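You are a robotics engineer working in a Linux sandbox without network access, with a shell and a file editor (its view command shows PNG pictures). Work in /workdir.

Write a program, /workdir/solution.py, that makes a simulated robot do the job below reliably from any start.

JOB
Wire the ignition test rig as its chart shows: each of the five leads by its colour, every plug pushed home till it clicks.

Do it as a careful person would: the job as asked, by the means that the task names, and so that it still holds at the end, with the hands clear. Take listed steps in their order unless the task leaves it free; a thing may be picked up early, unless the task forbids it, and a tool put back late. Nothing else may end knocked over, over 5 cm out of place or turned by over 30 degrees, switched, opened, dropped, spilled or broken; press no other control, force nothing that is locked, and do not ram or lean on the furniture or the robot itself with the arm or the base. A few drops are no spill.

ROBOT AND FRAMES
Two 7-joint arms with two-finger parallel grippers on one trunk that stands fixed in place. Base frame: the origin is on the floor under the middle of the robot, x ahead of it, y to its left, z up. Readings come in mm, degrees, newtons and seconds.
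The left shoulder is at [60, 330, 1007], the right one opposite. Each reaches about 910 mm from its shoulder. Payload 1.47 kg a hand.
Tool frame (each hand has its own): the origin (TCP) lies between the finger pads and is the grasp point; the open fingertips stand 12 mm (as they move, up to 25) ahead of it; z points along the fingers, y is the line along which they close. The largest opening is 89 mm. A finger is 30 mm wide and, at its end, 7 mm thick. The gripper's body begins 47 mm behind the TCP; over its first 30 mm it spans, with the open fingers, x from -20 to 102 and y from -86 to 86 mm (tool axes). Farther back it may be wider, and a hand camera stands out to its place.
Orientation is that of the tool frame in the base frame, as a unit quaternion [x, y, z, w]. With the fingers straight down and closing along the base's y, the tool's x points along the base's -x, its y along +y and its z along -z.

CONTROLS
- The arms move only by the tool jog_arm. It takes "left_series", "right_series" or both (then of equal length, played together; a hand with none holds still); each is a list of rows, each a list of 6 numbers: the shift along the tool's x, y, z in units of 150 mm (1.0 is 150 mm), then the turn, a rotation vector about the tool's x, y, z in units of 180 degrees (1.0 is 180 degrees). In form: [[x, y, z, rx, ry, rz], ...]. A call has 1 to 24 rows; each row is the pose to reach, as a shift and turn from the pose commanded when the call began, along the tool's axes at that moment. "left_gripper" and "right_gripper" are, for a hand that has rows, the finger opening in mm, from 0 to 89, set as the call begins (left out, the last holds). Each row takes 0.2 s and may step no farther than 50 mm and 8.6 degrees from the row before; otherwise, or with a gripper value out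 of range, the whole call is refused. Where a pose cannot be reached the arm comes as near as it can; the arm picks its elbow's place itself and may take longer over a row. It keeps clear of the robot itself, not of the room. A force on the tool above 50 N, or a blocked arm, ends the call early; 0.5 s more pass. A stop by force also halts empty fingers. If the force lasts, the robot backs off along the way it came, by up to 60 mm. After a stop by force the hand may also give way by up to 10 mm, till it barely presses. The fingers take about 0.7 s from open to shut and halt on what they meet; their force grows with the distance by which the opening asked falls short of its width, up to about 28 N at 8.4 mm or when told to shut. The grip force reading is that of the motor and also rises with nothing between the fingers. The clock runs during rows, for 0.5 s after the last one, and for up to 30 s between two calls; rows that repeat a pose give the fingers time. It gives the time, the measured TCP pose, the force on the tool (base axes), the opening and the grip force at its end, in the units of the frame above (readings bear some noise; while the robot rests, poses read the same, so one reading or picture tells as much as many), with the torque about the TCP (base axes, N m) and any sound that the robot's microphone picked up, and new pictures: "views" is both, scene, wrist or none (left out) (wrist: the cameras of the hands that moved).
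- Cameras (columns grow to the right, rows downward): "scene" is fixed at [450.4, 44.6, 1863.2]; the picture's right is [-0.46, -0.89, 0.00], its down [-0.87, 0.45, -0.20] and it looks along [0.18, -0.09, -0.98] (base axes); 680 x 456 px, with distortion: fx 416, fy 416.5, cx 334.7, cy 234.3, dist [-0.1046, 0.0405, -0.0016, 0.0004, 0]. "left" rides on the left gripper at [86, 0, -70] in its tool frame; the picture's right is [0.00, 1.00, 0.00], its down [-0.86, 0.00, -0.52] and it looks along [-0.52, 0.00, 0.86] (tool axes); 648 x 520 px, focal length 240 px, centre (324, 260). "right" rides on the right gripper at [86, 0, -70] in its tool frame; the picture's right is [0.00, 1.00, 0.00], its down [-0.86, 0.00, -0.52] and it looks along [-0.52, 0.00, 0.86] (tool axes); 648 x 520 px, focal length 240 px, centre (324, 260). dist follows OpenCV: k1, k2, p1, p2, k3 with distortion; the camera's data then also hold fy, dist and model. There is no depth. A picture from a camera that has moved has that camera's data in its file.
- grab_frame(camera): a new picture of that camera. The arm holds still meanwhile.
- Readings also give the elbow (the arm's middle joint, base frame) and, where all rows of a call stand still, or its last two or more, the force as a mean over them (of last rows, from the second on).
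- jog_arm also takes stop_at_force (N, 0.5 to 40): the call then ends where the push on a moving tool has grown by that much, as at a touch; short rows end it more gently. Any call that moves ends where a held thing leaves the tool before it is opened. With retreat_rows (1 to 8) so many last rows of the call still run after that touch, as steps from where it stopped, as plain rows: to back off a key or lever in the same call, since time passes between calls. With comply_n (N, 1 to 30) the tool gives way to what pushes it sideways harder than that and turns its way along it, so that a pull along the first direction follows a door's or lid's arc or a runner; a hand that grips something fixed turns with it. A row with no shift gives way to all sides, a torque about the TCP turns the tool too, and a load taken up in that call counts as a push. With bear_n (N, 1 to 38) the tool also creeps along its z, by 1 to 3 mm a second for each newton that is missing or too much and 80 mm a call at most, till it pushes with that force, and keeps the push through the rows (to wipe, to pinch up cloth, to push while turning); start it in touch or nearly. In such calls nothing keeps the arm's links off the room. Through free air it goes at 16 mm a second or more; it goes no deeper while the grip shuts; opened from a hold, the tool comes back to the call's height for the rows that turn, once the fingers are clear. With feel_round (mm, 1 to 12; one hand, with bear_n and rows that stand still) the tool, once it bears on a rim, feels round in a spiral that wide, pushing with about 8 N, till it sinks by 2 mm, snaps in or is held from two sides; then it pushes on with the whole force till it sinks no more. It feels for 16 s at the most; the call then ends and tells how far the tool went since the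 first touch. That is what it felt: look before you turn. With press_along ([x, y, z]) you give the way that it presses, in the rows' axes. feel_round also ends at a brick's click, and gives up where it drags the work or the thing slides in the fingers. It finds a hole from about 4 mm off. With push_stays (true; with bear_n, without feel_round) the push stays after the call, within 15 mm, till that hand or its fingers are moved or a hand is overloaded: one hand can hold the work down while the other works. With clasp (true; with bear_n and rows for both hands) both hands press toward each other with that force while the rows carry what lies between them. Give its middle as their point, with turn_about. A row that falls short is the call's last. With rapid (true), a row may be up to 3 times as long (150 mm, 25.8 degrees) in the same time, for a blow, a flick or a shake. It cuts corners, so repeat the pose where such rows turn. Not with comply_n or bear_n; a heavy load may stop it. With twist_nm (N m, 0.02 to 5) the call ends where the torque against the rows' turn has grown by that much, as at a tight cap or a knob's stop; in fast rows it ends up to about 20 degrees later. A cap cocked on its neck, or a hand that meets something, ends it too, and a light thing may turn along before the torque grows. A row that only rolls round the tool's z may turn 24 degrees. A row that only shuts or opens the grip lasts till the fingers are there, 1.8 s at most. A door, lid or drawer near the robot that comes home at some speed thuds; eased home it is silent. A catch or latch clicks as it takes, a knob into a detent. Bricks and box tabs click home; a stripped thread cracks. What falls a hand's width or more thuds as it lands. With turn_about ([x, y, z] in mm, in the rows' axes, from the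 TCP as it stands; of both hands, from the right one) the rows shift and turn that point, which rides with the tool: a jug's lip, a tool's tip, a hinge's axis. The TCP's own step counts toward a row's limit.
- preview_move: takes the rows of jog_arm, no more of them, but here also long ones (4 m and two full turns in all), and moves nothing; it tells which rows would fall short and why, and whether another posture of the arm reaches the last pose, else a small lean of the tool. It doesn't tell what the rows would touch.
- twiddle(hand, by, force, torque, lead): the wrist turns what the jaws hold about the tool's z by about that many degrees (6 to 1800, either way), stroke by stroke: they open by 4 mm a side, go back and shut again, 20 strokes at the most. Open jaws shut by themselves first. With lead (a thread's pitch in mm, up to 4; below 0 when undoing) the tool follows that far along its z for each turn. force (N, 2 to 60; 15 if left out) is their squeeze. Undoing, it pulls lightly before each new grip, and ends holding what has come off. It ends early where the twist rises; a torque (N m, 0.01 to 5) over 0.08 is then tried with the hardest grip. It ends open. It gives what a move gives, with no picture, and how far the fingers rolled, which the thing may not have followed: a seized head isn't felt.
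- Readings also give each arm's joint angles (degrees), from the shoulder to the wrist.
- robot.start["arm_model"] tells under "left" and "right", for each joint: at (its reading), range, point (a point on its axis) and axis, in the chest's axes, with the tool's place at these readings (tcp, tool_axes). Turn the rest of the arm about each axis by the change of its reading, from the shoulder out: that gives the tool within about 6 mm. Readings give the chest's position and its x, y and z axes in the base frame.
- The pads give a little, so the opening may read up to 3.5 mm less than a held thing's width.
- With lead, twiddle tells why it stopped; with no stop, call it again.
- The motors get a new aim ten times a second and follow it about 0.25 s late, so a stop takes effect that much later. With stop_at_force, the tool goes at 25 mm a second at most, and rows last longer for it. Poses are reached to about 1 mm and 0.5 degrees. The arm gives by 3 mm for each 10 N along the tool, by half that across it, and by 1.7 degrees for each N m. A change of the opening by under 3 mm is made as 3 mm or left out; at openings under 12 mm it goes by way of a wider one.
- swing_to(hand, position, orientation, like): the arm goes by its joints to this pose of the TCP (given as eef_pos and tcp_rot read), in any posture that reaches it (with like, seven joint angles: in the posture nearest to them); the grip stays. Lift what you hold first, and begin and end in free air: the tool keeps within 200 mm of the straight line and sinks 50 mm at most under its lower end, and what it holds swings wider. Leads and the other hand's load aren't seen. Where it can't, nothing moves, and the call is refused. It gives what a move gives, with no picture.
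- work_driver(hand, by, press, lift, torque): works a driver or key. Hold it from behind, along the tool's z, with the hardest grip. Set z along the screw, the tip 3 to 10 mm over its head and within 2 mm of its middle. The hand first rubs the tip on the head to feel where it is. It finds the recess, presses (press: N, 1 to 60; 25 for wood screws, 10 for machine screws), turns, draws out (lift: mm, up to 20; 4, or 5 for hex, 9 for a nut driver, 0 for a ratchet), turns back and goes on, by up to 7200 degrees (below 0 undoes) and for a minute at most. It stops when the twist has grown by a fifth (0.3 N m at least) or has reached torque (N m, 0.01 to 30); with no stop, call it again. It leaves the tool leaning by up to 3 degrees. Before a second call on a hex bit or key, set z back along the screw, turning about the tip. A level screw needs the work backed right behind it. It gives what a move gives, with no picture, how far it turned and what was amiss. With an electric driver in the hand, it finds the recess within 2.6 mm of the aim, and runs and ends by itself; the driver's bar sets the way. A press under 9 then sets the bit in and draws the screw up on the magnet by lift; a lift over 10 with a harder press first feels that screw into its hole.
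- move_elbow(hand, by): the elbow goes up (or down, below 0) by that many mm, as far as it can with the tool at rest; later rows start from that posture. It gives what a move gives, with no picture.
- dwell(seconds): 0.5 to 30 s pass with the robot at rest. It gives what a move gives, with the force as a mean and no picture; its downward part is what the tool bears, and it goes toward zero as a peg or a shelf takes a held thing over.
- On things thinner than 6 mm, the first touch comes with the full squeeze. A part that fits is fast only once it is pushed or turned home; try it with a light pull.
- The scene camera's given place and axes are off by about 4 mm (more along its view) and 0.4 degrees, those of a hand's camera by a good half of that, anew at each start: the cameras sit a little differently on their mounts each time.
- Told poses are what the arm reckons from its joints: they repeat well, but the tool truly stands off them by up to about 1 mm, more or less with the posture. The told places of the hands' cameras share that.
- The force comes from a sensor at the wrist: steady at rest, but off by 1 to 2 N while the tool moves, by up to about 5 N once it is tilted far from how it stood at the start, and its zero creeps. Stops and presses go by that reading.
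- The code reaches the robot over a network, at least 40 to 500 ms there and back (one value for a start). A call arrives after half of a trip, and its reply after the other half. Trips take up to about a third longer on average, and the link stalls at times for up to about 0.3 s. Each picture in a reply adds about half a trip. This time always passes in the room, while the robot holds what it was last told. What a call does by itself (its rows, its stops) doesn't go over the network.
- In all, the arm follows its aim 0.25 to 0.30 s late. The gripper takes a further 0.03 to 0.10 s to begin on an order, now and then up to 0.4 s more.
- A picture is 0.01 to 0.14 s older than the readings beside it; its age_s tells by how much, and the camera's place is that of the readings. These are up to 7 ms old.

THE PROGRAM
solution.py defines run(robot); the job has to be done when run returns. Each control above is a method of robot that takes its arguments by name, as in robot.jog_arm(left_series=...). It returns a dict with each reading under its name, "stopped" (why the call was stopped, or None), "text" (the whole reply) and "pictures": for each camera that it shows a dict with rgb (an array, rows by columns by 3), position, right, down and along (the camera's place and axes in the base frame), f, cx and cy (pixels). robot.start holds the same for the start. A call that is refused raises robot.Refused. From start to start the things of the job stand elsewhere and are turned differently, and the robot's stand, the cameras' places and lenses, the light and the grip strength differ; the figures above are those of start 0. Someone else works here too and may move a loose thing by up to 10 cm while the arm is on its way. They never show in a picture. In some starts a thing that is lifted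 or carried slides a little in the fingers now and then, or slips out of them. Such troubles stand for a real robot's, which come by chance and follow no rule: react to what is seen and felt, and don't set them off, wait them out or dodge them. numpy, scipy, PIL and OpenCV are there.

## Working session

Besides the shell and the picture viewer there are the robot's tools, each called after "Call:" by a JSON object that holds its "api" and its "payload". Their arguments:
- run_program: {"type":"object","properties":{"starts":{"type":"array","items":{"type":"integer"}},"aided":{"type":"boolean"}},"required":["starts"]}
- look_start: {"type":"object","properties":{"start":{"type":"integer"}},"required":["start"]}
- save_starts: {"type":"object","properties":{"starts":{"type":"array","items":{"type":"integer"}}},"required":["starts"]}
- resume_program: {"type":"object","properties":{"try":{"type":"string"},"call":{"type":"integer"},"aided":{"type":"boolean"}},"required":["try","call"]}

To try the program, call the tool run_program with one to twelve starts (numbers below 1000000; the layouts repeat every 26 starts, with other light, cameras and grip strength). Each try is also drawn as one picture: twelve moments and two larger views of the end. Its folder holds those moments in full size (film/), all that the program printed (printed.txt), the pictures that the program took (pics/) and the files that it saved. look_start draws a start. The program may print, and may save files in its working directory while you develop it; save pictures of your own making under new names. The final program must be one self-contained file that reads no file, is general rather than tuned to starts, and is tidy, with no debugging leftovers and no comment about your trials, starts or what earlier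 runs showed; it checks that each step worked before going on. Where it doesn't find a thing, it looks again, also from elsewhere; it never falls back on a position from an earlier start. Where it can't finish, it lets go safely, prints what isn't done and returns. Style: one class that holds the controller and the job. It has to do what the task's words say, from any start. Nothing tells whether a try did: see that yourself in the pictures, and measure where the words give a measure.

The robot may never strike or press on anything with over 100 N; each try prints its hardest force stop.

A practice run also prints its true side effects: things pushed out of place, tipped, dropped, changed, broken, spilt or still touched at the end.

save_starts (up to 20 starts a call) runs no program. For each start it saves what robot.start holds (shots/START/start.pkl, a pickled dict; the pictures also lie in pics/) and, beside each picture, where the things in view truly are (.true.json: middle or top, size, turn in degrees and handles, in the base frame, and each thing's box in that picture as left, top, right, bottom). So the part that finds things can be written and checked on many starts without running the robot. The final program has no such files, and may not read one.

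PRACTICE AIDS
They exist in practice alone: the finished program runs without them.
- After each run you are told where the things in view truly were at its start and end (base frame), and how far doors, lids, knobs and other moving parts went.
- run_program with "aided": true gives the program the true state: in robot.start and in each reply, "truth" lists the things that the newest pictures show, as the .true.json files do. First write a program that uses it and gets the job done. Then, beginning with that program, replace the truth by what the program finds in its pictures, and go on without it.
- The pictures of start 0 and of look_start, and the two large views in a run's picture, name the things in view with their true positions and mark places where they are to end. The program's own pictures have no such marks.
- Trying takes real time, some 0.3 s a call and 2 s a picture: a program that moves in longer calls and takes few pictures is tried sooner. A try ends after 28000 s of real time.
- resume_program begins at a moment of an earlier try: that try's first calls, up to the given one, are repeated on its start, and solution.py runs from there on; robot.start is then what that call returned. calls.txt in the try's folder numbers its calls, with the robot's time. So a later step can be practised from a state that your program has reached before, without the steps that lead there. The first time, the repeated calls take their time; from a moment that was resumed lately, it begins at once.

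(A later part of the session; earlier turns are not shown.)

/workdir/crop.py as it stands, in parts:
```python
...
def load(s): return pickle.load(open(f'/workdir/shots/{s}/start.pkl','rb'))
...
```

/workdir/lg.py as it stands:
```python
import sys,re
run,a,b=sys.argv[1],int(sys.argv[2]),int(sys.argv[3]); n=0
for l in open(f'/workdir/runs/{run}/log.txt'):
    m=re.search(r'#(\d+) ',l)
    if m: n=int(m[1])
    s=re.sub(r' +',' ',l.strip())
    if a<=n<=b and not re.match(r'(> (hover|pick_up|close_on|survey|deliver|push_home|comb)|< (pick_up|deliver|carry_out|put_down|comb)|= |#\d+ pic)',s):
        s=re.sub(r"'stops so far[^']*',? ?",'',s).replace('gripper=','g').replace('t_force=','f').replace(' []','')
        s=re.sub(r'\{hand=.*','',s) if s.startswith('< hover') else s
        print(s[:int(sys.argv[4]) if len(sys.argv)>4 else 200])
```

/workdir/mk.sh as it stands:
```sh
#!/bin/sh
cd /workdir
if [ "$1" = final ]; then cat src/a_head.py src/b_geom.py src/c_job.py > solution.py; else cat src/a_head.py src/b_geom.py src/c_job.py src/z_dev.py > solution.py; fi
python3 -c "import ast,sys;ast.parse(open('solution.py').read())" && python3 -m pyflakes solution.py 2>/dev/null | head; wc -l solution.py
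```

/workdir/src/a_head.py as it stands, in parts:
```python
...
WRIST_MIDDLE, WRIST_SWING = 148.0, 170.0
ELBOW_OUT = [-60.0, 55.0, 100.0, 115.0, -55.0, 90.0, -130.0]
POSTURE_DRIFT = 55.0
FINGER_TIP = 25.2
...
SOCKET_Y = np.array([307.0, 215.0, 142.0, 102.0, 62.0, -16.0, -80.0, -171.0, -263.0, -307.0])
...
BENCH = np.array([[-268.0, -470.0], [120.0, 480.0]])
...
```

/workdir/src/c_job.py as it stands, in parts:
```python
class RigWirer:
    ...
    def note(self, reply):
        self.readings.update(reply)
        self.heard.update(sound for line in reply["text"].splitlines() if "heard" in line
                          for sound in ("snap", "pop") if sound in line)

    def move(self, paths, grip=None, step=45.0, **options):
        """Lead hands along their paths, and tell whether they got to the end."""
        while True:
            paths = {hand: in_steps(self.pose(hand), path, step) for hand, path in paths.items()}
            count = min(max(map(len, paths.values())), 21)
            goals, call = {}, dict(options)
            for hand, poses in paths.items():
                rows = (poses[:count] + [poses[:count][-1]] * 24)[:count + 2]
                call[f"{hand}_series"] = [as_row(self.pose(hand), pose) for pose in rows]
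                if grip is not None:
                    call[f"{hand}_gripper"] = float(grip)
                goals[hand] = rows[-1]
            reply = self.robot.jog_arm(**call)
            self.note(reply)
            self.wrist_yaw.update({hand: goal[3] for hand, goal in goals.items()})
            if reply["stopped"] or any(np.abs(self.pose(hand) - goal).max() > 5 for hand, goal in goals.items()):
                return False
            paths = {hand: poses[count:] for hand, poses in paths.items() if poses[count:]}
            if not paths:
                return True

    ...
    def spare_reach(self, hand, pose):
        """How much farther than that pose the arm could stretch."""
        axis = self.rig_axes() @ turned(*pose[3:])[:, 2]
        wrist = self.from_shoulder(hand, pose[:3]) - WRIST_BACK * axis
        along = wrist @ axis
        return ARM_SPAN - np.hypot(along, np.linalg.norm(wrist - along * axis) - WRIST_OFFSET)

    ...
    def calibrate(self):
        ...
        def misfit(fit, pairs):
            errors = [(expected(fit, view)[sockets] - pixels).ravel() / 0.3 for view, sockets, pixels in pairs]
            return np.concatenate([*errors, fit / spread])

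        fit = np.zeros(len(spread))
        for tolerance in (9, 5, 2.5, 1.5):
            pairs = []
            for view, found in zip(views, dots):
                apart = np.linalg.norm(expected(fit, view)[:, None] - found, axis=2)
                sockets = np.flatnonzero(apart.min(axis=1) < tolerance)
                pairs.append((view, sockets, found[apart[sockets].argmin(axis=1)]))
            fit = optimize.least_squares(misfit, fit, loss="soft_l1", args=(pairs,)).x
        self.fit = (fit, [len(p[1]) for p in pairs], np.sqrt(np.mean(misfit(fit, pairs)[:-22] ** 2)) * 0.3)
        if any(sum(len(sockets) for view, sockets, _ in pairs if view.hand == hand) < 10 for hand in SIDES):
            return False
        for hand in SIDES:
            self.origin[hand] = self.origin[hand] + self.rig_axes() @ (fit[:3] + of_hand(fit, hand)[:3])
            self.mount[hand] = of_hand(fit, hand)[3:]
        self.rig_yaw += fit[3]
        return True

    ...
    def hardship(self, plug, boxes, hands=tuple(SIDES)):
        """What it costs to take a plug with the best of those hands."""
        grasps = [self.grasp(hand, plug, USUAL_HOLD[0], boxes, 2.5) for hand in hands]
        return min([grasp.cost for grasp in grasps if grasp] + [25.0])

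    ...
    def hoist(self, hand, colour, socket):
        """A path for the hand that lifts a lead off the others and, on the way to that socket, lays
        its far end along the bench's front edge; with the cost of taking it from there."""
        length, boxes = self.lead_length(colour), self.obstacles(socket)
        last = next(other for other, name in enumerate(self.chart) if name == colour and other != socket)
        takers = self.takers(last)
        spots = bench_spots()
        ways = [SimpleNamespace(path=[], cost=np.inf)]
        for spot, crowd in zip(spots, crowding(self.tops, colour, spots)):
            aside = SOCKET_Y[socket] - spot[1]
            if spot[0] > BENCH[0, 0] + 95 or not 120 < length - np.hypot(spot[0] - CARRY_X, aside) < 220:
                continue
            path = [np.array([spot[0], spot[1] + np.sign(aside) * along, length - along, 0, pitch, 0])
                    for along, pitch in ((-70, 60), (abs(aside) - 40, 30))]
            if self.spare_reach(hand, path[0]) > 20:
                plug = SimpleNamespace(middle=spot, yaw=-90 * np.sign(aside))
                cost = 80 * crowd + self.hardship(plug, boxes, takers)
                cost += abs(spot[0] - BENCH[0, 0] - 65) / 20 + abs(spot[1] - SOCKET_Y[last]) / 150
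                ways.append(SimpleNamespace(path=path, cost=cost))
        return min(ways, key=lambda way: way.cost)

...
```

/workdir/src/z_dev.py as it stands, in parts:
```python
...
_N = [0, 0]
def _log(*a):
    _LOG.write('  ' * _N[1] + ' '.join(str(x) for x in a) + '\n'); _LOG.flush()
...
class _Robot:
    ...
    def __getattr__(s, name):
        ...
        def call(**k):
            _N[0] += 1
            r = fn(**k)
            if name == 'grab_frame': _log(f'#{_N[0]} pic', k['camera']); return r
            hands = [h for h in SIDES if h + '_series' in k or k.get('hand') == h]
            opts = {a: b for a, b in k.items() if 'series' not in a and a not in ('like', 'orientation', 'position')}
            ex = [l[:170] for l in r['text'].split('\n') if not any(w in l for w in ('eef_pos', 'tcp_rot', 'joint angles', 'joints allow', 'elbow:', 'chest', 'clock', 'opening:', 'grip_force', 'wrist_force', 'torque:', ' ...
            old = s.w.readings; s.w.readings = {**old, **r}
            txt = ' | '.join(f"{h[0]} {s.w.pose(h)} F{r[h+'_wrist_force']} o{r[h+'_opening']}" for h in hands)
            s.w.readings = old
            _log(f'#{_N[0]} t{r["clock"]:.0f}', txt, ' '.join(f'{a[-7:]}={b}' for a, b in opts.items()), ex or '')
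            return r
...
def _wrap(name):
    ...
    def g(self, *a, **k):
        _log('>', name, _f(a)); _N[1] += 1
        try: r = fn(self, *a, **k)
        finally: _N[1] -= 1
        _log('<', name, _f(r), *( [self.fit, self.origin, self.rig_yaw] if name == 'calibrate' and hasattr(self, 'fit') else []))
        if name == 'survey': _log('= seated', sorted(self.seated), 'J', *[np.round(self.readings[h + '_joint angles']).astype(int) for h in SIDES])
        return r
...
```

View /workdir/v/a.png

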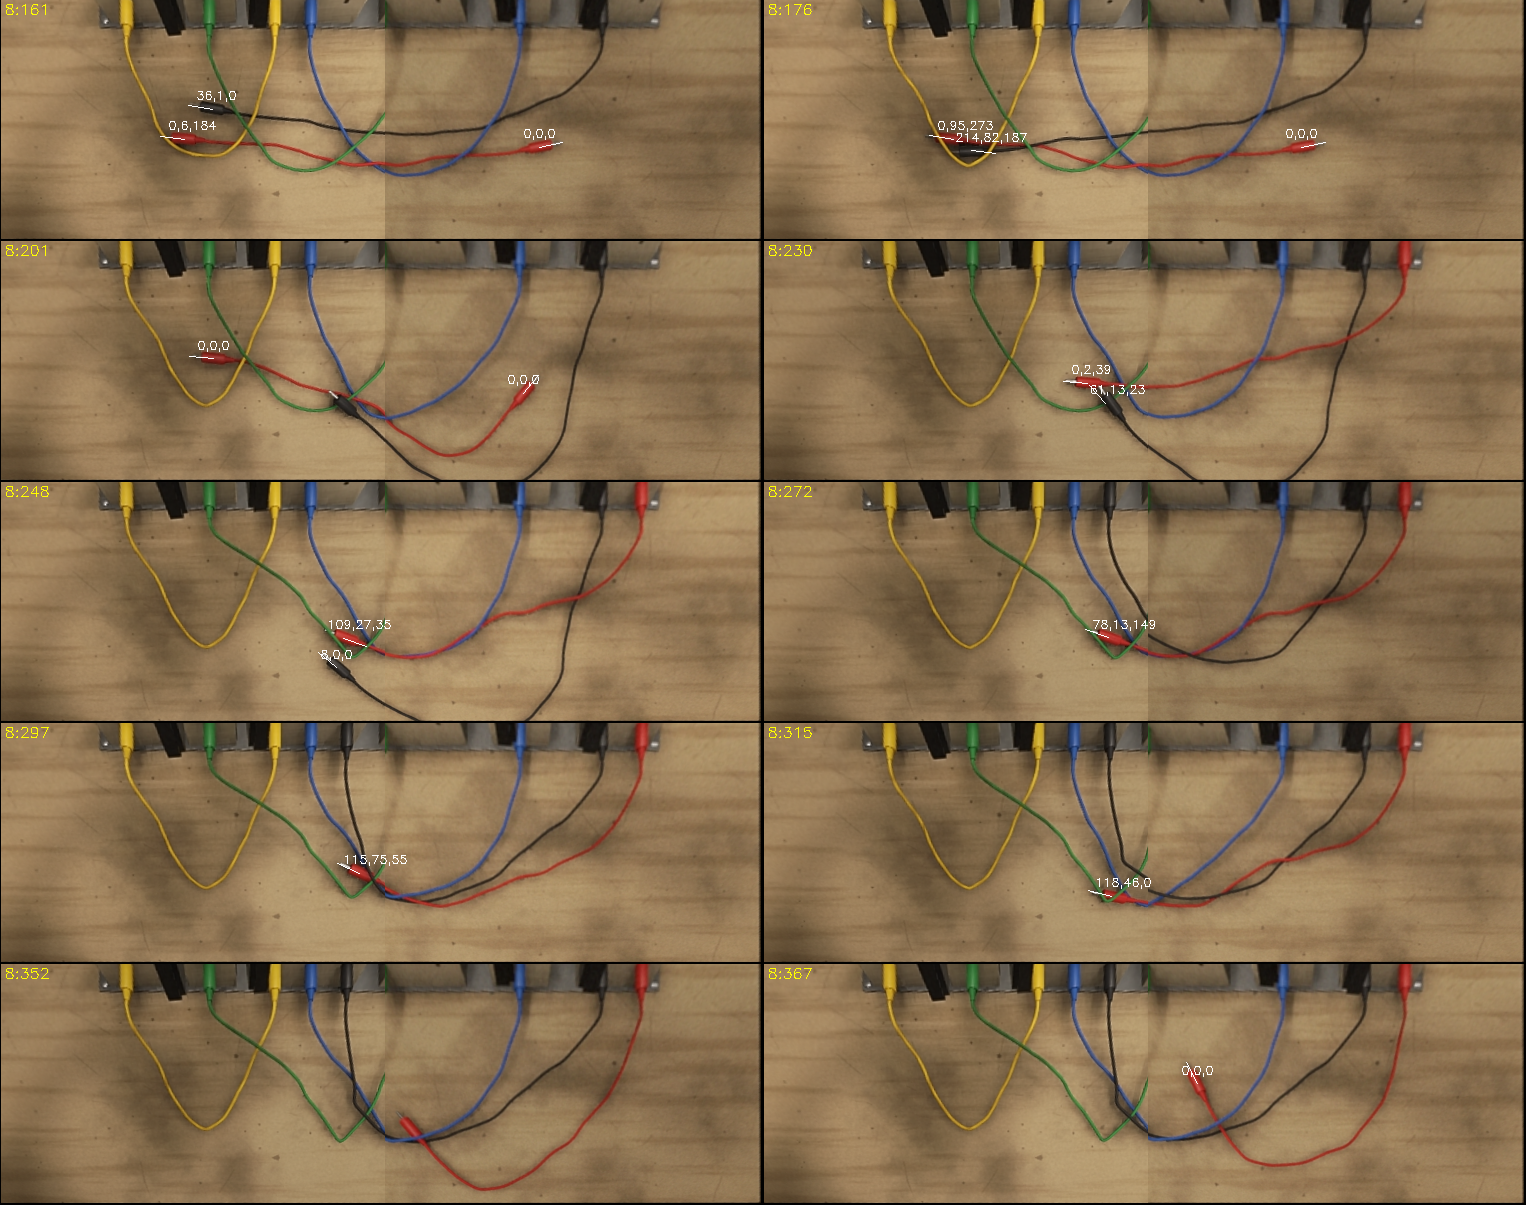

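```bash
cd /workdir && python3 lg.py 016_start8 271 284 260 | grep -v "^~"; grep -n "> deliver" runs/016_start8/log.txt | tr -s ' ' | cut -c1-330 | sed -n '5p;9p;13p;15p'; python3 lg.py 016_start8 317 324 200 | grep -v "^~"
```

```text
#271 t652 l [-149.8 191.2 240. 5. -0.1 -0.2] F[0.4, -0.3, 0.1] o23.7 | r [-150. -189.4 240.1 -5. 0.1 0.1] F[-0.2, -0.2, -0.1] o23.7 g24.0 g24.0
< survey [red(-165,48,70 q0.79 c[79, 14, 151])]
> replug [9]
> take_seated [9]
#274 t656 l [-225.2 406.5 258.7 10. -0. 0. ] F[0.2, 0.0, 0.4] o23.7 | r [ -28.6 -307.8 85.1 -0. -0. 0. ] F[-0.3, -0.1, 0.0] o23.7 g22.0 g22.0
#275 t658 r [ -28.4 -306.8 55.8 -0. -0. 0. ] F[-0.3, -0.3, -0.1] o23.7 f4
#276 t659 r [ -28.7 -306.4 55.8 0.1 -0.1 0. ] F[-1.3, 1.2, -0.1] o12.9 g0.0
< take_seated right
#277 t662 r [ -57.6 -307.2 55.6 -0. -0. 0. ] F[-0.2, -0.3, 0.0] o12.9 f25 ['heard: pop']
#278 t684 r [-198. -42.8 408.7 0.1 44.3 0. ] F[-0.4, -0.4, -0.6] o12.9 f6
#279 t705 r [-223.7 -214.2 256.5 0.2 35.1 -0. ] F[-0.4, -0.2, -0.4] o12.9 f6
#280 t719 r [ -52.8 -307.7 55.5 -0.4 -0.2 -0.1] F[-0.1, -0.2, -0.1] o12.9 f6
#282 t720 r [ -52.6 -306.8 55.5 0.2 -0.2 -0.1] F[-0.2, -0.2, -0.2] o12.9 f6
#283 t722 r [ -49.9 -307. 55.6 0.2 0.3 0.3] F[-0.1, -0.2, -0.4] o12.9 f6
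#284 t724 r [ -38.4 -306.3 55.8 0.1 -0. 0. ] F[-2.2, 1.6, -0.1] o12.9 f6
193: > deliver [left green [-6. 0. 22.9] 1 [[-108.7 14.6 32.4 93.2 -0.1 -0.1] [-107.5 -7.4 38.4 93.2 -0.1 -0.1] [-107.5 -7.3 94.7 93.2 -0.1 -0.1] [-115. -7.3 200. 0. 0. 0. ] [-223. -165. 524. 0. 60. 0.] [-223. 175. 184. 0. 30. 0.]]]
336: > deliver [right black [-13. 0. 18.7] 8 [[-128. -263. 94.7 0. 0. 0. ] [-223. 125. 618. 0. 60. 0.] [-223. -223. 270. 0. 30. 0.]]]
511: > deliver [right red [-13. 0. 18.7] 9 [[-128. -307. 94.7 0. 0. 0. ] [-223. 50. 520. 0. 60. 0.] [-223. -267. 203. 0. 30. 0.]]]
586: > deliver [right red [-13. 0. 18.7] 9 [[-128. -307. 94.7 0. 0. 0. ] [-223. -25. 520. 0. 60. 0.] [-223. -267. 278. 0. 30. 0.]]]
#317 t783 l [-224.4 406.3 259.1 10. -0.5 0. ] F[0.2, -0.1, 0.0] o21.6 | r [ -27.8 -306.6 85.4 -0.1 0.1 0.2] F[-0.6, -0.1, -0.1] o23.7 g22.0 g22.0
#318 t785 r [ -27.5 -307. 55.5 -0.1 0.1 0.2] F[-0.5, 0.1, -0.1] o23.7 f4
#319 t786 r [ -27.7 -306.2 55.4 0.2 0.1 -0.1] F[0.8, 2.3, -0.1] o12.9 g0.0
< take_seated right
#320 t790 r [ -57.7 -307.5 55.3 -0. 0. -0.3] F[-0.4, -0.3, -0.3] o12.9 f25 ['heard: pop']
#321 t811 r [-205.9 -79.9 440. -0.1 48.4 0.2] F[-0.8, -0.5, -0.4] o12.9 f6
#322 t832 r [-190.2 -280.9 216.9 0.2 20.4 -0.1] F[-0.8, -0.4, -0.1] o12.9 f6
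#323 t842 r [ -52.8 -306.2 54.8 -0. -0. 0. ] F[-0.6, -0.3, 0.0] o12.9 f6
```

```bash
cd /workdir && cat mkres.py; grep -A3 "< calibrate" runs/016_start8/log.txt | head -5; grep -n "< calibrate" -A1 runs/015_start8/log.txt | head -3
```

```text
"""mkres.py run call [codefile]: dev build that restores the controller's state at that call."""
import sys,re,os,numpy as np
run,call=sys.argv[1],int(sys.argv[2]); code=open(sys.argv[3]).read() if len(sys.argv)>3 else 'w.wire()\nw.move({hand: [w.parked(hand)] for hand in SIDES})'
txt=open(f'/workdir/runs/{run}/log.txt').read(); cal=txt.split('< calibrate')[1].split('\n>')[0]
f=np.array(re.search(r'array\(\[(.*?)\]',cal,re.S)[1].replace('\n','').split(','),float)
org={h:[float(v) for v in re.search(h+r"': array\(\[(.*?)\]",cal)[1].split(',')] for h in('left','right')}
seated=[]; yaw={'l':0,'r':0}; sock=None
for l in txt.split('\n'):
    m=re.search(r'#(\d+) ',l)
    if m and int(m[1])>call: break
    for h,p in re.findall(r' ([lr]) \[(.*?)\] F',l): yaw[h]=float(p.split()[3])
    if '= seated' in l: seated=eval(re.search(r'\[.*?\]',l)[0])
    if '> carry_out' in l: sock=int(re.search(r'socket=(\d+)',l)[1])
    if '< push_home True' in l: seated=seated+[sock]
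os.system('/workdir/mk.sh >/dev/null')
open('/workdir/solution.py','a').write(f'''
def run(robot):
    global _LOG
    _LOG = open('log.txt', 'w'); r = _Robot(robot); w = RigWirer(r); r.w = w
    w.origin = {{h: np.array(v) for h, v in {org}.items()}}; w.rig_yaw = {float(cal.split()[-1])}
    w.mount = dict(left=np.array({f[7:13].tolist()}), right=np.array({f[16:22].tolist()}))
    w.wrist_yaw = dict(left={yaw['l']}, right={yaw['r']}); w.seated = set({seated})
    w.chart = tuple("yellow green yellow blue black green red blue black red".split())
    try:
'''+''.join('        '+l+'\n' for l in code.split('\n'))+'''    except Exception: _log(traceback.format_exc()); print(traceback.format_exc()[-600:])
    print('seated', len(w.seated))
''')
print(seated,yaw)
< calibrate True (array([-3.9, -0.3,  4.1, -0.4, -0.1,  0.5,  0.1, -2.7,  1.6, -3.9,  0.2, -0. ,  0. ,  0. , -0.5, -0.1, -0.3,  1. , -4.8, -0.1,  0. , -0.3]), [8, 9, 5, 5, 5, 5, 2, 1, 4, 5], np.float64(0.16017683121900983)) {'left': array([624.3,  12.8, 741.4]), 'right': array([624.4,  11.9, 741.2])} -0.09006231731390835
> read_chart []
  #21 t28 l [-79.7 129.5 359.7  -0.1  54.9  -0. ] F[0.2, -3.0, 1.9] o88.8 | r [ -79.9 -129.3  359.9    0.1   55.2    0. ] F[-0.2, -0.5, 0.1] o88.8 gripper=89.0 gripper=89.0 
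  #22 pic left
24:< calibrate True (array([-2.8, -0.2,  3.3, -0.5, -0. ,  0.1, -0.2, -3. ,  1.4, -3.3,  0.1, -0. ,  0. ,  0. , -0.1,  0.2, -0.4,  0.4, -4.3, -0.1, -0. , -0.2]), [8, 9, 5, 4, 5, 5, 2, 1, 4, 5], np.float64(0.18013517279559635)) {'left': array([624.6,  12.6, 740.6]), 'right': array([624.7,  12.5, 741. ])} -0.11579730280295653
25-> read_chart []
```

```bash
cd /workdir && python3 - <<'E'
import pickle,numpy as np
from scipy.spatial.transform import Rotation as R
np.set_printoptions(precision=3,suppress=True,linewidth=200)
rows=[]
for k in range(40):
    s=pickle.load(open(f'shots/{k}/start.pkl','rb'))
    for h in('left','right'):
        p=s['pictures'][h]; A=R.from_quat(s[h+'_tcp_rot']).as_matrix()
        rows.append([*(np.array(p['position'])-s[h+'_eef_pos'])@A,*np.array(p['along'])@A,p['f'],p['cx'],p['cy'],'dist' in p, *s['chest position']])
rows=np.array(rows,float); print(rows.mean(0)); print(rows.std(0)); print(rows.min(0)); print(rows.max(0)); print(list(p))
E
```

```text
[  85.702    0.004  -70.662   -0.517    0.       0.856  239.6    324.     260.       0.      -0.025    0.003 1006.995]
[0.69  0.714 0.276 0.001 0.001 0.001 0.    0.    0.    0.    0.094 0.111 0.105]
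[  84.1     -1.571  -71.4     -0.519   -0.002    0.855  239.6    324.     260.       0.      -0.2     -0.2   1006.8  ]
[  87.001    1.5    -70.1     -0.515    0.003    0.857  239.6    324.     260.       0.       0.1      0.2   1007.3  ]
['position', 'right', 'down', 'along', 'f', 'cx', 'cy', 'age_s', 'rgb']
```

```bash
cd /workdir && python3 - <<'E'
p='src/c_job.py'; s=open(p).read()
def rep(a,b,cnt=1):
    global s
    assert s.count(a)==cnt,(a,s.count(a)); s=s.replace(a,b)
rep('''            reply = self.robot.jog_arm(**call)
            self.note(reply)
''','''            try:
                reply = self.robot.jog_arm(**call)
            except self.robot.Refused:
                return False
            self.note(reply)
''')
rep('''        self.fit = (fit, [len(p[1]) for p in pairs], np.sqrt(np.mean(misfit(fit, pairs)[:-22] ** 2)) * 0.3)
''','')
rep('''            path = [np.array([spot[0], spot[1] + np.sign(aside) * along, length - along, 0, pitch, 0])
                    for along, pitch in ((-70, 60), (abs(aside) - 40, 30))]
            if self.spare_reach(hand, path[0]) > 20:
                plug = SimpleNamespace(middle=spot, yaw=-90 * np.sign(aside))
                cost = 80 * crowd + self.hardship(plug, boxes, takers)
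                cost += abs(spot[0] - BENCH[0, 0] - 65) / 20 + abs(spot[1] - SOCKET_Y[last]) / 150
                ways.append(SimpleNamespace(path=path, cost=cost))
''','''            side, run = np.sign(aside), abs(aside) - 40
            for lift in (170, 120, 70):
                path = [np.array([spot[0], spot[1] + side * along, length + above, 0, pitch, 0])
                        for along, above, pitch in ((-70, lift, 65), (0, 0, 50), (run, -run, 30))]
                if self.spare_reach(hand, path[0]) > 20:
                    cost = 80 * crowd + self.hardship(SimpleNamespace(middle=spot, yaw=-90 * side), boxes, takers)
                    cost += abs(spot[0] - BENCH[0, 0] - 65) / 20 + abs(spot[1] - SOCKET_Y[last]) / 150
                    ways.append(SimpleNamespace(path=path, cost=cost + (170 - lift) / 50))
                    break
''')
open(p,'w').write(s)
p='src/a_head.py'; s=open(p).read()
rep("POSTURE_DRIFT = 55.0","POSTURE_DRIFT = 24.0")
rep("ELBOW_OUT = [-60.0, 55.0, 100.0, 115.0, -55.0, 90.0, -130.0]","ELBOW_OUT = [-63.0, 54.0, 105.0, 117.0, -52.0, 88.0, -122.0]")
open(p,'w').write(s)
p='src/z_dev.py'; s=open(p).read()
rep("*( [self.fit, self.origin, self.rig_yaw] if name == 'calibrate' and hasattr(self, 'fit') else [])","*( ['array([' + ', '.join(f'{v:.2f}' for v in np.r_[np.zeros(7), self.mount['left'], np.zeros(3), self.mount['right']]) + '])', self.origin, self.rig_yaw] if name == 'calibrate' else [])")
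rep("            r = fn(**k)\n","            try: r = fn(**k)\n            except s.r.Refused as e: _log(f'#{_N[0]} Error refused', name, str(e)[:200]); raise\n")
open(p,'w').write(s)
E
./mk.sh
```

```text
1206 solution.py
```

Call:
{"api": "run_program", "payload": {"starts": [10,11,12,13,14,15]}}

```text
start 10: the program ran to its end; ended at 752 s after 292 calls; force stops 0; side effects: none; picture: runs/017_start10/film.png
truly, at the start (base frame, mm): black lead middle [563.0, 46.0, 742.0]; black plug middle [574.0, 320.0, 746.0], turned -2.0 degrees; black plug middle [550.0, -228.0, 746.0], turned 178.0 degrees; blue lead middle [505.0, -115.0, 742.0]; blue plug middle [489.0, 133.0, 746.0], turned 3.0 degrees; blue plug middle [519.0, -363.0, 746.0], turned -177.0 degrees; red lead middle [606.0, 250.0, 743.0]; red plug middle [660.0, 469.0, 746.0], turned -14.0 degrees; red plug middle [548.0, 32.0, 747.0], turned -169.0 degrees; green lead middle [590.0, -95.0, 743.0]; green plug middle [638.0, 124.0, 747.0], turned 72.0 degrees; green plug middle [580.0, -319.0, 746.0], turned -178.0 degrees; yellow lead middle [617.0, 142.0, 743.0]; yellow plug middle [593.0, 334.0, 747.0], turned 99.0 degrees; yellow plug middle [623.0, -53.0, 746.0], turned 179.0 degrees
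truly, at the end (base frame, mm): black lead middle [574.0, 7.0, 752.0]; black plug middle [662.0, 125.0, 777.0], turned 63.0 degrees; black plug middle [662.0, -200.0, 777.0], turned -97.0 degrees; blue lead middle [546.0, 27.0, 757.0]; blue plug middle [662.0, 165.0, 777.0], turned 90.0 degrees; blue plug middle [662.0, -108.0, 777.0], turned -90.0 degrees; red lead middle [574.0, -97.0, 761.0]; red plug middle [662.0, -17.0, 777.0], turned 95.0 degrees; red plug middle [662.0, -244.0, 777.0], turned -96.0 degrees; green lead middle [569.0, 131.0, 759.0]; green plug middle [662.0, 278.0, 777.0], turned -93.0 degrees; green plug middle [662.0, 47.0, 777.0], turned -106.0 degrees; yellow lead middle [565.0, 286.0, 755.0]; yellow plug middle [662.0, 370.0, 777.0], turned -90.0 degrees; yellow plug middle [662.0, 205.0, 777.0], turned 91.0 degrees; orange shop t-shirt middle [708.0, -566.0, 784.0], its own corners (two of the hem, then the upper outer ends) [[700.0, -473.0, 743.0], [726.0, -577.0, 742.0], [579.0, -486.0, 752.0], [767.0, -498.0, 741.0]], the middle of its top edge [676.0, -677.0, 745.0], 12% lying open
seated 10

start 11: the program ran to its end; ended at 679 s after 242 calls; force stops 0; side effects: none; picture: runs/017_start11/film.png
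truly, at the start (base frame, mm): black lead middle [528.0, -68.0, 742.0]; black plug middle [500.0, 204.0, 746.0], turned 6.0 degrees; black plug middle [560.0, -341.0, 746.0], turned -175.0 degrees; blue lead middle [555.0, -171.0, 743.0]; blue plug middle [588.0, 73.0, 746.0], turned -6.0 degrees; blue plug middle [523.0, -416.0, 746.0], turned 173.0 degrees; red lead middle [537.0, -19.0, 743.0]; red plug middle [559.0, 206.0, 746.0], turned 176.0 degrees; red plug middle [489.0, -239.0, 746.0], turned 165.0 degrees; green lead middle [645.0, -181.0, 743.0]; green plug middle [659.0, 46.0, 746.0], turned 106.0 degrees; green plug middle [647.0, -408.0, 746.0], turned -179.0 degrees; yellow lead middle [638.0, 52.0, 743.0]; yellow plug middle [625.0, 246.0, 746.0], turned 1.0 degrees; yellow plug middle [658.0, -141.0, 746.0], turned -173.0 degrees
truly, at the end (base frame, mm): black lead middle [544.0, -174.0, 755.0]; black plug middle [662.0, -25.0, 777.0], turned 91.0 degrees; black plug middle [662.0, -350.0, 777.0], turned -109.0 degrees; blue lead middle [547.0, -131.0, 759.0]; blue plug middle [662.0, 15.0, 777.0], turned 121.0 degrees; blue plug middle [662.0, -258.0, 777.0], turned -92.0 degrees; red lead middle [552.0, -276.0, 760.0]; red plug middle [662.0, -167.0, 777.0], turned 91.0 degrees; red plug middle [662.0, -394.0, 777.0], turned -90.0 degrees; green lead middle [557.0, 8.0, 759.0]; green plug middle [662.0, 128.0, 777.0], turned -89.0 degrees; green plug middle [662.0, -103.0, 777.0], turned 89.0 degrees; yellow lead middle [565.0, 130.0, 756.0]; yellow plug middle [662.0, 220.0, 777.0], turned -98.0 degrees; yellow plug middle [662.0, 55.0, 777.0], turned 109.0 degrees
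seated 10

start 12: the program ran to its end; ended at 603 s after 244 calls; force stops 0; side effects: none; picture: runs/017_start12/film.png
truly, at the start (base frame, mm): black lead middle [455.0, 14.0, 742.0]; black plug middle [435.0, 287.0, 746.0], turned 4.0 degrees; black plug middle [454.0, -259.0, 746.0], turned 172.0 degrees; blue lead middle [487.0, -92.0, 742.0]; blue plug middle [500.0, 156.0, 746.0], turned -4.0 degrees; blue plug middle [472.0, -341.0, 746.0], turned 174.0 degrees; red lead middle [515.0, 101.0, 742.0]; red plug middle [507.0, 326.0, 746.0], turned 1.0 degrees; red plug middle [520.0, -125.0, 746.0], turned -179.0 degrees; green lead middle [647.0, -231.0, 742.0]; green plug middle [648.0, -3.0, 746.0], turned -1.0 degrees; green plug middle [643.0, -458.0, 746.0], turned 179.0 degrees; yellow lead middle [625.0, 68.0, 743.0]; yellow plug middle [617.0, 263.0, 746.0], turned 2.0 degrees; yellow plug middle [631.0, -126.0, 746.0], turned -178.0 degrees
truly, at the end (base frame, mm): black lead middle [539.0, -140.0, 756.0]; black plug middle [662.0, 25.0, 777.0], turned 94.0 degrees; black plug middle [662.0, -300.0, 777.0], turned -176.0 degrees; blue lead middle [548.0, -68.0, 753.0]; blue plug middle [662.0, 65.0, 777.0], turned -104.0 degrees; blue plug middle [662.0, -208.0, 777.0], turned -92.0 degrees; red lead middle [553.0, -229.0, 757.0]; red plug middle [662.0, -117.0, 777.0], turned 91.0 degrees; red plug middle [662.0, -344.0, 777.0], turned 104.0 degrees; green lead middle [561.0, 81.0, 761.0]; green plug middle [662.0, 178.0, 777.0], turned -91.0 degrees; green plug middle [662.0, -53.0, 777.0], turned -134.0 degrees; yellow lead middle [562.0, 185.0, 758.0]; yellow plug middle [662.0, 270.0, 777.0], turned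 119.0 degrees; yellow plug middle [661.0, 105.0, 777.0], turned -93.0 degrees
seated 10

start 13: the program ran to its end; ended at 1264 s after 509 calls; force stops 1, the hardest at 57 N; side effects: none; picture: runs/017_start13/film.png
truly, at the start (base frame, mm): black lead middle [570.0, 70.0, 746.0]; black plug middle [613.0, 333.0, 746.0], turned -27.0 degrees; black plug middle [566.0, -201.0, 746.0], turned 174.0 degrees; blue lead middle [606.0, -125.0, 744.0]; blue plug middle [553.0, 116.0, 747.0], turned 4.0 degrees; blue plug middle [681.0, -360.0, 746.0], turned 15.0 degrees; red lead middle [601.0, 193.0, 744.0]; red plug middle [642.0, 412.0, 746.0], turned -4.0 degrees; red plug middle [569.0, -28.0, 747.0], turned -152.0 degrees; green lead middle [613.0, -106.0, 742.0]; green plug middle [635.0, 117.0, 746.0], turned 2.0 degrees; green plug middle [588.0, -330.0, 746.0], turned -176.0 degrees; yellow lead middle [676.0, 157.0, 743.0]; yellow plug middle [687.0, 351.0, 746.0], turned -4.0 degrees; yellow plug middle [663.0, -37.0, 746.0], turned 176.0 degrees
truly, at the end (base frame, mm): black lead middle [598.0, -86.0, 755.0]; black plug middle [712.0, 75.0, 777.0], turned -89.0 degrees; black plug middle [712.0, -250.0, 777.0], turned -135.0 degrees; blue lead middle [619.0, -3.0, 758.0]; blue plug middle [712.0, 115.0, 777.0], turned -91.0 degrees; blue plug middle [712.0, -158.0, 777.0], turned 105.0 degrees; red lead middle [607.0, -172.0, 759.0]; red plug middle [712.0, -67.0, 777.0], turned 91.0 degrees; red plug middle [712.0, -294.0, 777.0], turned -91.0 degrees; green lead middle [626.0, 90.0, 759.0]; green plug middle [711.0, 228.0, 777.0], turned -98.0 degrees; green plug middle [712.0, -3.0, 777.0], turned -90.0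 degrees; yellow lead middle [636.0, 218.0, 758.0]; yellow plug middle [712.0, 320.0, 777.0], turned -92.0 degrees; yellow plug middle [712.0, 155.0, 777.0], turned -90.0 degrees
seated 10

start 14: the program ran to its end; ended at 764 s after 300 calls; force stops 0; side effects: none; picture: runs/017_start14/film.png
truly, at the start (base frame, mm): black lead middle [468.0, 242.0, 743.0]; black plug middle [444.0, 512.0, 746.0], turned 5.0 degrees; black plug middle [464.0, -19.0, 747.0], turned -117.0 degrees; blue lead middle [470.0, 118.0, 742.0]; blue plug middle [443.0, 360.0, 746.0], turned -164.0 degrees; blue plug middle [482.0, -127.0, 746.0], turned 180.0 degrees; red lead middle [575.0, 319.0, 742.0]; red plug middle [602.0, 543.0, 746.0], turned -6.0 degrees; red plug middle [545.0, 96.0, 746.0], turned 173.0 degrees; green lead middle [444.0, -25.0, 742.0]; green plug middle [419.0, 202.0, 746.0], turned 6.0 degrees; green plug middle [466.0, -251.0, 746.0], turned -174.0 degrees; yellow lead middle [581.0, 214.0, 744.0]; yellow plug middle [554.0, 406.0, 746.0], turned -169.0 degrees; yellow plug middle [590.0, 20.0, 746.0], turned -179.0 degrees
truly, at the end (base frame, mm): black lead middle [494.0, -4.0, 760.0]; black plug middle [612.0, 175.0, 777.0], turned 91.0 degrees; black plug middle [612.0, -150.0, 777.0], turned 91.0 degrees; blue lead middle [508.0, 74.0, 752.0]; blue plug middle [612.0, 215.0, 777.0], turned -111.0 degrees; blue plug middle [612.0, -58.0, 777.0], turned 155.0 degrees; red lead middle [503.0, -77.0, 757.0]; red plug middle [612.0, 33.0, 777.0], turned 90.0 degrees; red plug middle [612.0, -194.0, 777.0], turned -103.0 degrees; green lead middle [502.0, 212.0, 757.0]; green plug middle [612.0, 328.0, 777.0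], turned 117.0 degrees; green plug middle [612.0, 97.0, 777.0], turned -92.0 degrees; yellow lead middle [517.0, 318.0, 762.0]; yellow plug middle [611.0, 420.0, 777.0], turned 91.0 degrees; yellow plug middle [612.0, 255.0, 777.0], turned -90.0 degrees; orange shop t-shirt middle [658.0, -517.0, 784.0], its own corners (two of the hem, then the upper outer ends) [[650.0, -423.0, 743.0], [676.0, -527.0, 742.0], [529.0, -436.0, 752.0], [717.0, -448.0, 741.0]], the middle of its top edge [626.0, -627.0, 745.0], 12% lying open
seated 10

start 15: the program ran to its end; ended at 920 s after 366 calls; force stops 0; side effects: none; picture: runs/017_start15/film.png
truly, at the start (base frame, mm): black lead middle [476.0, 148.0, 742.0]; black plug middle [472.0, 422.0, 746.0], turned 1.0 degrees; black plug middle [479.0, -127.0, 746.0], turned -179.0 degrees; blue lead middle [559.0, 13.0, 743.0]; blue plug middle [568.0, 256.0, 746.0], turned 11.0 degrees; blue plug middle [538.0, -233.0, 746.0], turned 177.0 degrees; red lead middle [560.0, 238.0, 742.0]; red plug middle [565.0, 463.0, 746.0], turned -2.0 degrees; red plug middle [557.0, 13.0, 746.0], turned 172.0 degrees; green lead middle [606.0, -42.0, 746.0]; green plug middle [651.0, 173.0, 747.0], turned 148.0 degrees; green plug middle [627.0, -266.0, 746.0], turned -170.0 degrees; yellow lead middle [630.0, 255.0, 743.0]; yellow plug middle [648.0, 449.0, 746.0], turned -6.0 degrees; yellow plug middle [610.0, 61.0, 746.0], turned 172.0 degrees
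truly, at the end (base frame, mm): black lead middle [540.0, 15.0, 754.0]; black plug middle [662.0, 175.0, 777.0], turned 97.0 degrees; black plug middle [662.0, -150.0, 777.0], turned -115.0 degrees; blue lead middle [576.0, 56.0, 756.0]; blue plug middle [662.0, 215.0, 777.0], turned -98.0 degrees; blue plug middle [662.0, -58.0, 777.0], turned -93.0 degrees; red lead middle [557.0, -68.0, 757.0]; red plug middle [662.0, 33.0, 777.0], turned -71.0 degrees; red plug middle [662.0, -194.0, 777.0], turned -104.0 degrees; green lead middle [580.0, 248.0, 761.0]; green plug middle [662.0, 328.0, 777.0], turned 91.0 degrees; green plug middle [662.0, 97.0, 777.0], turned -90.0 degrees; yellow lead middle [564.0, 345.0, 759.0]; yellow plug middle [662.0, 420.0, 777.0], turned -91.0 degrees; yellow plug middle [662.0, 255.0, 777.0], turned -89.0 degrees; orange shop t-shirt middle [708.0, -516.0, 784.0], its own corners (two of the hem, then the upper outer ends) [[700.0, -423.0, 743.0], [726.0, -527.0, 742.0], [579.0, -436.0, 752.0], [767.0, -448.0, 741.0]], the middle of its top edge [676.0, -627.0, 745.0], 12% lying open
seated 10
```

```bash
cd /workdir; python3 summ.py '017_*' -b | cut -c1-230
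```

```text
== 017_start10 t 752 | seated 10
  #24 green(-36,59,78 q0.82 c[0, 0, 38]) l>1 H:q0.87 L-10 c[0, 62] z22. t-5.2 t-4.2X feel OK
  #49 green(-104,-169,-73 q0.84 c[27, 64, 0]) r>5 H:q0.88 G21 c[0, 20] z22.9 DOWN
  #82 red(-124,-27,-105 q0.82 c[0, 1, 8]) r>9 H:q0.74 G13 c[4, 103] z22.6 DOWN
  #133 red(-132,-53,-112 q0.84 c[0, 8, 32]) r>9 HOIST H:q0.80 c[1, 114] z23.4 t-0.1 OK
  #172 spread_elbow [left]
  #174 yellow(-48,-123,-46 q0.84 c[0, 0, 0]) l>2 HOIST H:q0.88 z19.1 DOWN
  #208 black(-111,216,79 q0.73 c[98, 39, 0]) l>4 H:q0.83 G13 z19.1 DOWN
  #241 yellow(-88,192,74 q0.84 c[0, 0, 0]) l>0 HOIST H:q0.88 c[0, 64] z22.7 t0.7 t0.3 feel OK
  #285 CHECK_SEATS [] [ 0.5 0.8 -0.8 -0.5 0. -0.2 0.5 -0.5 0. 0. ]
== 017_start11 t 679 | seated 10
  #96 yellow(-49,332,91 q0.85 c[0, 0, 0]) l>0 HOIST H:q0.89 L-5 z20.6 t1.7 OK
  #116 green(-43,147,72 q0.82 c[0, 0, 0]) l>1 HOIST H:q0.88 L-10 z22. t1.6 OK
  #173 spread_elbow [right]
  #210 CHECK_SEATS [] [0. 0.5 0. 0.2 0.5 0. inf 0. 1. 1. ]
  #235 CHECK_SEATS [] [ 0.5 1. -0.2 -0.2 0.5 0. 1. 0.2 0.5 0.5]
== 017_start12 t 602 | seated 10
  #42 yellow(-77,4,-61 q0.87 c[0, 0, 0]) r>2 H:q0.88 z15.6 t1.0 t1.0 feel SHORT#62 SHORT#63 t3.2 feel OK
  #149 spread_elbow [right]
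  #151 green(-31,-419,-90 q0.78 c[0, 0, 0]) r>5 HOIST H:q0.85 z15.4 t-1.4 OK
  #172 spread_elbow [right]
  #174 green(-211,-282,-64 q0.84 c[0, 0, 0]) r>1 H:q0.86 z15.8 t-2.0 t-1.7 feel OK
  #218 spread_elbow [right]
  #237 CHECK_SEATS [] [-0.5 0.5 0.5 -0.2 0.5 -0.2 0.5 0.2 1. 0. ]
== 017_start13 t 1264 | seated 10
  #43 yellow(-75,10,-58 q0.86 c[37, 1, 0]) l>2 H:q0.89 G21 SHORT#48 SHORT#50 NOGRIP
  #52 yellow(-75,9,-58 q0.87 c[43, 0, 0]) l>2 H:q0.89 c[21, 70] z22.8 t0.2 t-0.9 feel OK
  #76 blue(-172,102,96 q0.76 c[0, 0, 0]) l>3 H:q0.79 z19.1 t-1.0 t0.4 t0.8X MISS DOWN
  #169 blue(-60,-310,-89 q0.80 c[0, 0, 0]) r>7 H:q0.87 z19.1 t-1.8 t-2.1 feel OK
  #211 spread_elbow [right]
  #213 black(-125,228,85 q0.74 c[0, 0, 0]) l>4 H:q0.85 z19.1 DOWN
  #228 t514 l [-128.2  172.5  154.8   31.8    1.3    0.1] F[2.5, -2.5, 4.9] o23.6 | r [-267.6 -350.7  252.3   -7.9   -0.6   -0.2] F[0.4, 3.7, -1.0] o23.9 gripper=24.0 gripper=24.0 ['heard: pop, thud', '
  #230 black(-128,154,38 q0.74 c[47, 0, 0]) l>4 H:q0.82 c[12, 91] z23.3 DOWN
  #244 CHECK_SEATS [] [0.5 0.5 inf 0. inf 0. inf 0. 0.5 inf] TAKE[2]  o0.0 [-0.5 0.5 inf 0. inf -0.2 inf -0.5 0.5 inf]
  #263 yellow(-48,318,8 q0.50 c[0, 0, 25]) l>2 H:q0.50 FAIL
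  #268 yellow(-90,315,-1 q0.44 c[17, 0, 0]) l>2 H:q0.44 FAIL
  #273 yellow(-48,319,8 q0.49 c[0, 0, 16]) l>2 H:q0.49 FAIL
  #278 yellow(-89,315,0 q0.43 c[30, 3, 0]) l>2 H:q0.43 FAIL
  #283 REPLUG [0] TAKE[0] POP t-0.2 t-0.5 feel OK
  #307 CHECK_SEATS [] [ 0. 0.5 inf 0. inf -0.2 inf 0. 0.5 inf]
  #335 red(-118,-68,-102 q0.83 c[0, 0, 11]) r>9 H:q0.85 G13 c[10, 97] z22.1 DOWN
  #367 CHECK_SEATS [] [-0.5 0.5 -0.5 -0.2 inf -0.2 inf 0. 1. inf]
  #374 REPLUG [8] TAKE[8] POP t-2.5X t-2.2X feel OK
  #398 CHECK_SEATS [] [-0.5 0.8 -0.5 -0.2 inf -0.2 inf 0.2 1. inf]
  #405 black(-190,58,73 q0.76 c[14, 54, 16]) l>4 H:q0.81 G21 c[11, 262] NOGRIP
  #416 black(-182,55,63 q0.78 c[1, 49, 94]) l>4 H:q0.80 G13 c[0, 72] z23.3 DOWN
  #431 black(-220,-20,48 q0.82 c[0, 0, 0]) l>4 H:q0.83 z19.1 t-2.4 t-3.1 OK
  #455 red(-200,91,89 q0.80 c[0, 0, 0]) r>9 HOIST H:q0.87 z19.1 t-1.5 t-1.5 feel OK
  #502 CHECK_SEATS [] [-0.5 1. -0.2 0. 1.5 -0.2 0. 0. 0.5 0. ]
== 017_start14 t 764 | seated 10
  #43 yellow(-58,-3,-65 q0.87 c[183, 0, 0]) r>2 H:q0.88 c[0, 169] NOGRIP
  #54 yellow(-58,-3,-66 q0.87 c[182, 0, 0]) r>2 H:q0.88 L5 G21 z20.6 DOWN
  #69 yellow(-61,-39,-69 q0.87 c[90, 25, 0]) r>2 H:q0.88 c[7, 73] NOGRIP
  #80 yellow(-62,-40,-69 q0.87 c[90, 26, 0]) r>2 H:q0.88 G4 z19.1 DOWN
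  #96 yellow(-79,-46,-83 q0.88 c[0, 0, 0]) r>2 H:q0.89 G-13 c[4, 38] NOGRIP
  #145 spread_elbow [right]
  #165 blue(-148,-241,-83 q0.80 c[66, 1, 0]) r>7 H:q0.85 c[0, 125] NOGRIP
  #176 blue(-147,-241,-84 q0.81 c[55, 0, 0]) r>7 H:q0.85 G-13 c[0, 97] z22.5 t0.1 OK
  #214 spread_elbow [left]
  #234 green(-189,-168,-87 q0.78 c[0, 4, 116]) r>5 H:q0.85 G-13 c[11, 122] z23.2 t-0.5X OK
  #252 black(-182,396,94 q0.77 c[0, 0, 0]) l>4 HOIST H:q0.85 z19.1 t-1.0 OK
  #273 spread_elbow [left]
  #293 CHECK_SEATS [] [ 0.9 0.6 -0.4 0.1 0.9 -0.1 -0.1 -0.1 0.4 -0.1]
== 017_start15 t 920 | seated 10
  #24 spread_elbow [right]
  #45 spread_elbow [right]
  #65 spread_elbow [right]
  #67 yellow(-62,-47,-88 q0.54 c[0, 0, 0]) l>2 HOIST H:q0.64 c[97, 3]
  #74 spread_elbow [right]
  #94 spread_elbow [right]
  #96 red(-143,69,81 q0.76 c[64, 24, 0]) l>6 H:q0.75 G21 z19.1 DOWN
  #112 spread_elbow [right]
  #114 red(-125,95,108 q0.81 c[0, 0, 0]) l>6 H:q0.78 G13 z19.1 DOWN
  #130 spread_elbow [right]
  #151 spread_elbow [right]
  #171 spread_elbow [right]
  #191 spread_elbow [right]
  #193 yellow(-58,-4,-96 q0.42 c[109, 4, 0]) l>2 HOIST H:q0.42 FAIL
  #200 spread_elbow [right]
  #202 green(-48,-377,-79 q0.80 c[0, 0, 0]) r>5 HOIST H:q0.86 z19.1 t-0.7 OK
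  #223 spread_elbow [right]
  #244 spread_elbow [left]
  #246 spread_elbow [right]
  #248 yellow(-72,-74,-97 q0.76 c[55, 37, 9]) l>2 HOIST H:q0.78 L5 c[98, 128]
  #255 spread_elbow [right]
  #257 yellow(-73,-74,-97 q0.77 c[49, 40, 10]) l>2 HOIST H:q0.78 L5 G-13 c[72, 76] NOGRIP
  #270 spread_elbow [right]
  #272 yellow(-72,-75,-96 q0.79 c[69, 33, 13]) l>2 HOIST H:q0.79 L5 G-21 c[92, 50] z22.6 DOWN
  #291 spread_elbow [right]
  #293 yellow(-192,299,48 q0.86 c[0, 0, 0]) l>0 H:q0.89 z19.1 t4.0 t3.6 feel OK
  #317 spread_elbow [right]
  #319 yellow(-86,146,8 q0.84 c[41, 16, 42]) l>2 H:q0.87 G13 z19.1 DOWN
  #334 spread_elbow [right]
  #336 yellow(-151,113,-7 q0.86 c[0, 0, 0]) l>2 H:q0.89 z19.1 t4.0 t3.2 feel OK
  #359 CHECK_SEATS [] [-1.4 -0.1 -0.9 -0.6 0.6 -0.6 0.1 0.4 1.1 1.1]
```

```bash
cd /workdir && python3 lg.py 017_start13 213 243 330 | grep -v "^~"; grep "= seated" runs/017_start15/log.txt | sed 's/.*J//' | tr -s ' ' | head -4
```

```text
#213 t473 r [-150. -189.3 241. -4.7 0.1 0.1] F[-0.8, 0.1, 0.0] o23.9 g24.0
< survey [red(-134,-62,-122 q0.83 c[0, 0, 9]) red(-70,375,85 q0.83 c[0, 0, 0]) black(-125,228,85 q0.74 c[0, 0, 0])]
> carry_out [{plug=black(-125,228,85 q0.74 c[0, 0, 0]) hand=left socket=4 path=[] cost=4.2}]
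#216 t479 l [-125.3 220.7 103.9 85. 0.1 -0.2] F[0.0, -0.3, 0.2] o24.3 | r [-325.4 -432.3 260.1 -10.1 0.1 -0.1] F[-0.5, 0.2, -0.2] o23.9 g24.0 g24.0
< hover [black(-125,227,86 q0.85 c[0, 2, 0]) 
#218 t481 l [-125.6 220.6 44.5 85.8 -0.1 0.2] F[-0.1, -0.3, 0.2] o24.3 g24.0
#219 t484 l [-125.3 221.3 25.8 85.8 -0.1 -0.2] F[0.3, -0.3, 0.9] o24.3 f2.5
#220 t485 l [-125.2 221.4 25.9 85.8 -0.1 -0.2] F[0.1, -0.3, 0.5] o24.3
#221 t486 l [-125.2 221.3 26. 85.8 -0.1 -0.2] F[0.0, -0.3, 0.9] o12.9 g0.0
< close_on [-6. 0. 19.1]
#222 t494 l [-120.9 128.4 93.4 39. 0.6 -0.2] F[2.3, 2.1, -0.9] o12.9 f6
> put_down [left [-6. 0. 19.1] {middle=[-223. 235. 6.5] yaw=85.8 cost=4.1}]
#223 t496 l [-131.9 143.8 95.1 46.2 0.9 -0.3] F[2.3, 0.5, -0.9] o12.9 f6
#224 t501 l [-132.5 142.6 26. 46.3 -0.3 -0.1] F[2.1, 0.4, 0.5] o12.9 f3
#225 t503 l [-132.2 142.8 26.2 46.3 -0.3 -0.1] F[1.2, 0.5, 0.7] o21.3 g22.0
#226 t505 l [-128.5 148.1 111.8 47.1 0.5 -0.1] F[11.4, 2.2, -7.0] o22.0
#227 t512 l [-122.4 155.8 105.1 48.7 1.4 0.5] F[11.5, 2.5, -11.1] o80.2 g89.0
#228 t514 l [-128.2 172.5 154.8 31.8 1.3 0.1] F[2.5, -2.5, 4.9] o23.6 | r [-267.6 -350.7 252.3 -7.9 -0.6 -0.2] F[0.4, 3.7, -1.0] o23.9 g24.0 g24.0 ['heard: pop, thud', 'stopped in row 4 (left hand): the force on the tool passed its limit at 57 N (the readings are from after the stop); the commanded pose is now the measured one']
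#229 t516 l [-130.1 174.1 152.6 31.7 1.2 0.5] F[0.0, -0.3, 0.4] o88.9 | r [-269. -353.9 253.7 -8.3 -0.6 -0.3] F[-0.6, 0.4, 0.4] o88.9 g89.0 g89.0
#230 t518 l [-150.2 190.5 239.8 5. -0. -0.2] F[-0.1, -0.4, 0.2] o23.6 | r [-149.8 -189.9 239.8 -5.2 -0. 0. ] F[-0.4, 0.5, 0.5] o23.6 g24.0 g24.0
< survey [red(-67,372,84 q0.83 c[0, 0, 0]) red(-119,-69,-108 q0.81 c[0, 0, 20]) black(-128,154,38 q0.74 c[47, 0, 0])]
> carry_out [{plug=black(-128,154,38 q0.74 c[47, 0, 0]) hand=left socket=4 path=[] cost=17.4}]
#233 t522 l [-132.4 150.1 102.6 37.9 -0. 0. ] F[0.1, 0.0, 0.3] o23.6 | r [-324.5 -433.6 260.3 -9.9 0.1 -0.1] F[-0.7, 0.0, 0.0] o23.6 g24.0 g24.0
< hover [black(-127,154,37 q0.82 c[91, 12, 0]) 
#235 t524 l [-131.5 150.1 45.2 36.9 0.1 -0. ] F[-0.2, -0.5, 0.4] o23.6 g24.0
#236 t526 l [-132.5 150.3 29.7 37.1 0.1 -0. ] F[0.1, -0.3, 0.5] o23.6 f2.5
#237 t528 l [-132.5 150.3 29.7 37.1 0.1 -0. ] F[0.0, -0.4, 0.2] o23.6
#238 t534 l [-132.5 150.3 29.8 36.9 0.1 -0. ] F[-0.4, -0.4, 0.3] o13.7 g0.0
< close_on [-6. 0. 23.3]
#239 t536 l [-140.6 144.6 38.8 37.7 0.6 -0.1] F[1.7, 1.4, 0.2] o13.3 f6
> put_down [left [-6. 0. 23.3] {middle=[-163. 175. 6.5] yaw=36.9 cost=1.7}]
#240 t539 l [-153.9 162.7 73.8 37.4 0.7 -0.1] F[3.9, 1.0, -1.0] o13.7 f6
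#241 t542 l [-153.8 162.4 38.2 37.5 0.4 -0. ] F[3.2, 1.4, 0.5] o13.3 f3
#242 t543 l [-155.5 162.1 37.5 37.4 -0. 0.3] F[-0.1, -0.6, 0.4] o22.4 g22.0
#243 t545 l [-156.1 162. 114.9 37.4 -0. 0.3] F[-0.1, -0.5, -0.1] o22.4
 [ -73 58 106 112 -54 91 -131] [ -36 46 89 98 -46 84 -116]
 [ -74 53 104 112 -51 88 -134] [ -36 46 90 98 -46 84 -116]
 [ -75 52 104 112 -50 87 -134] [ -36 46 90 98 -47 84 -115]
 [ -75 53 104 112 -51 88 -134] [ -36 46 89 98 -46 84 -116]
```

```bash
cd /workdir && python3 offl.py 017_start13:213,229,263,310
```

```text
(no output)
```

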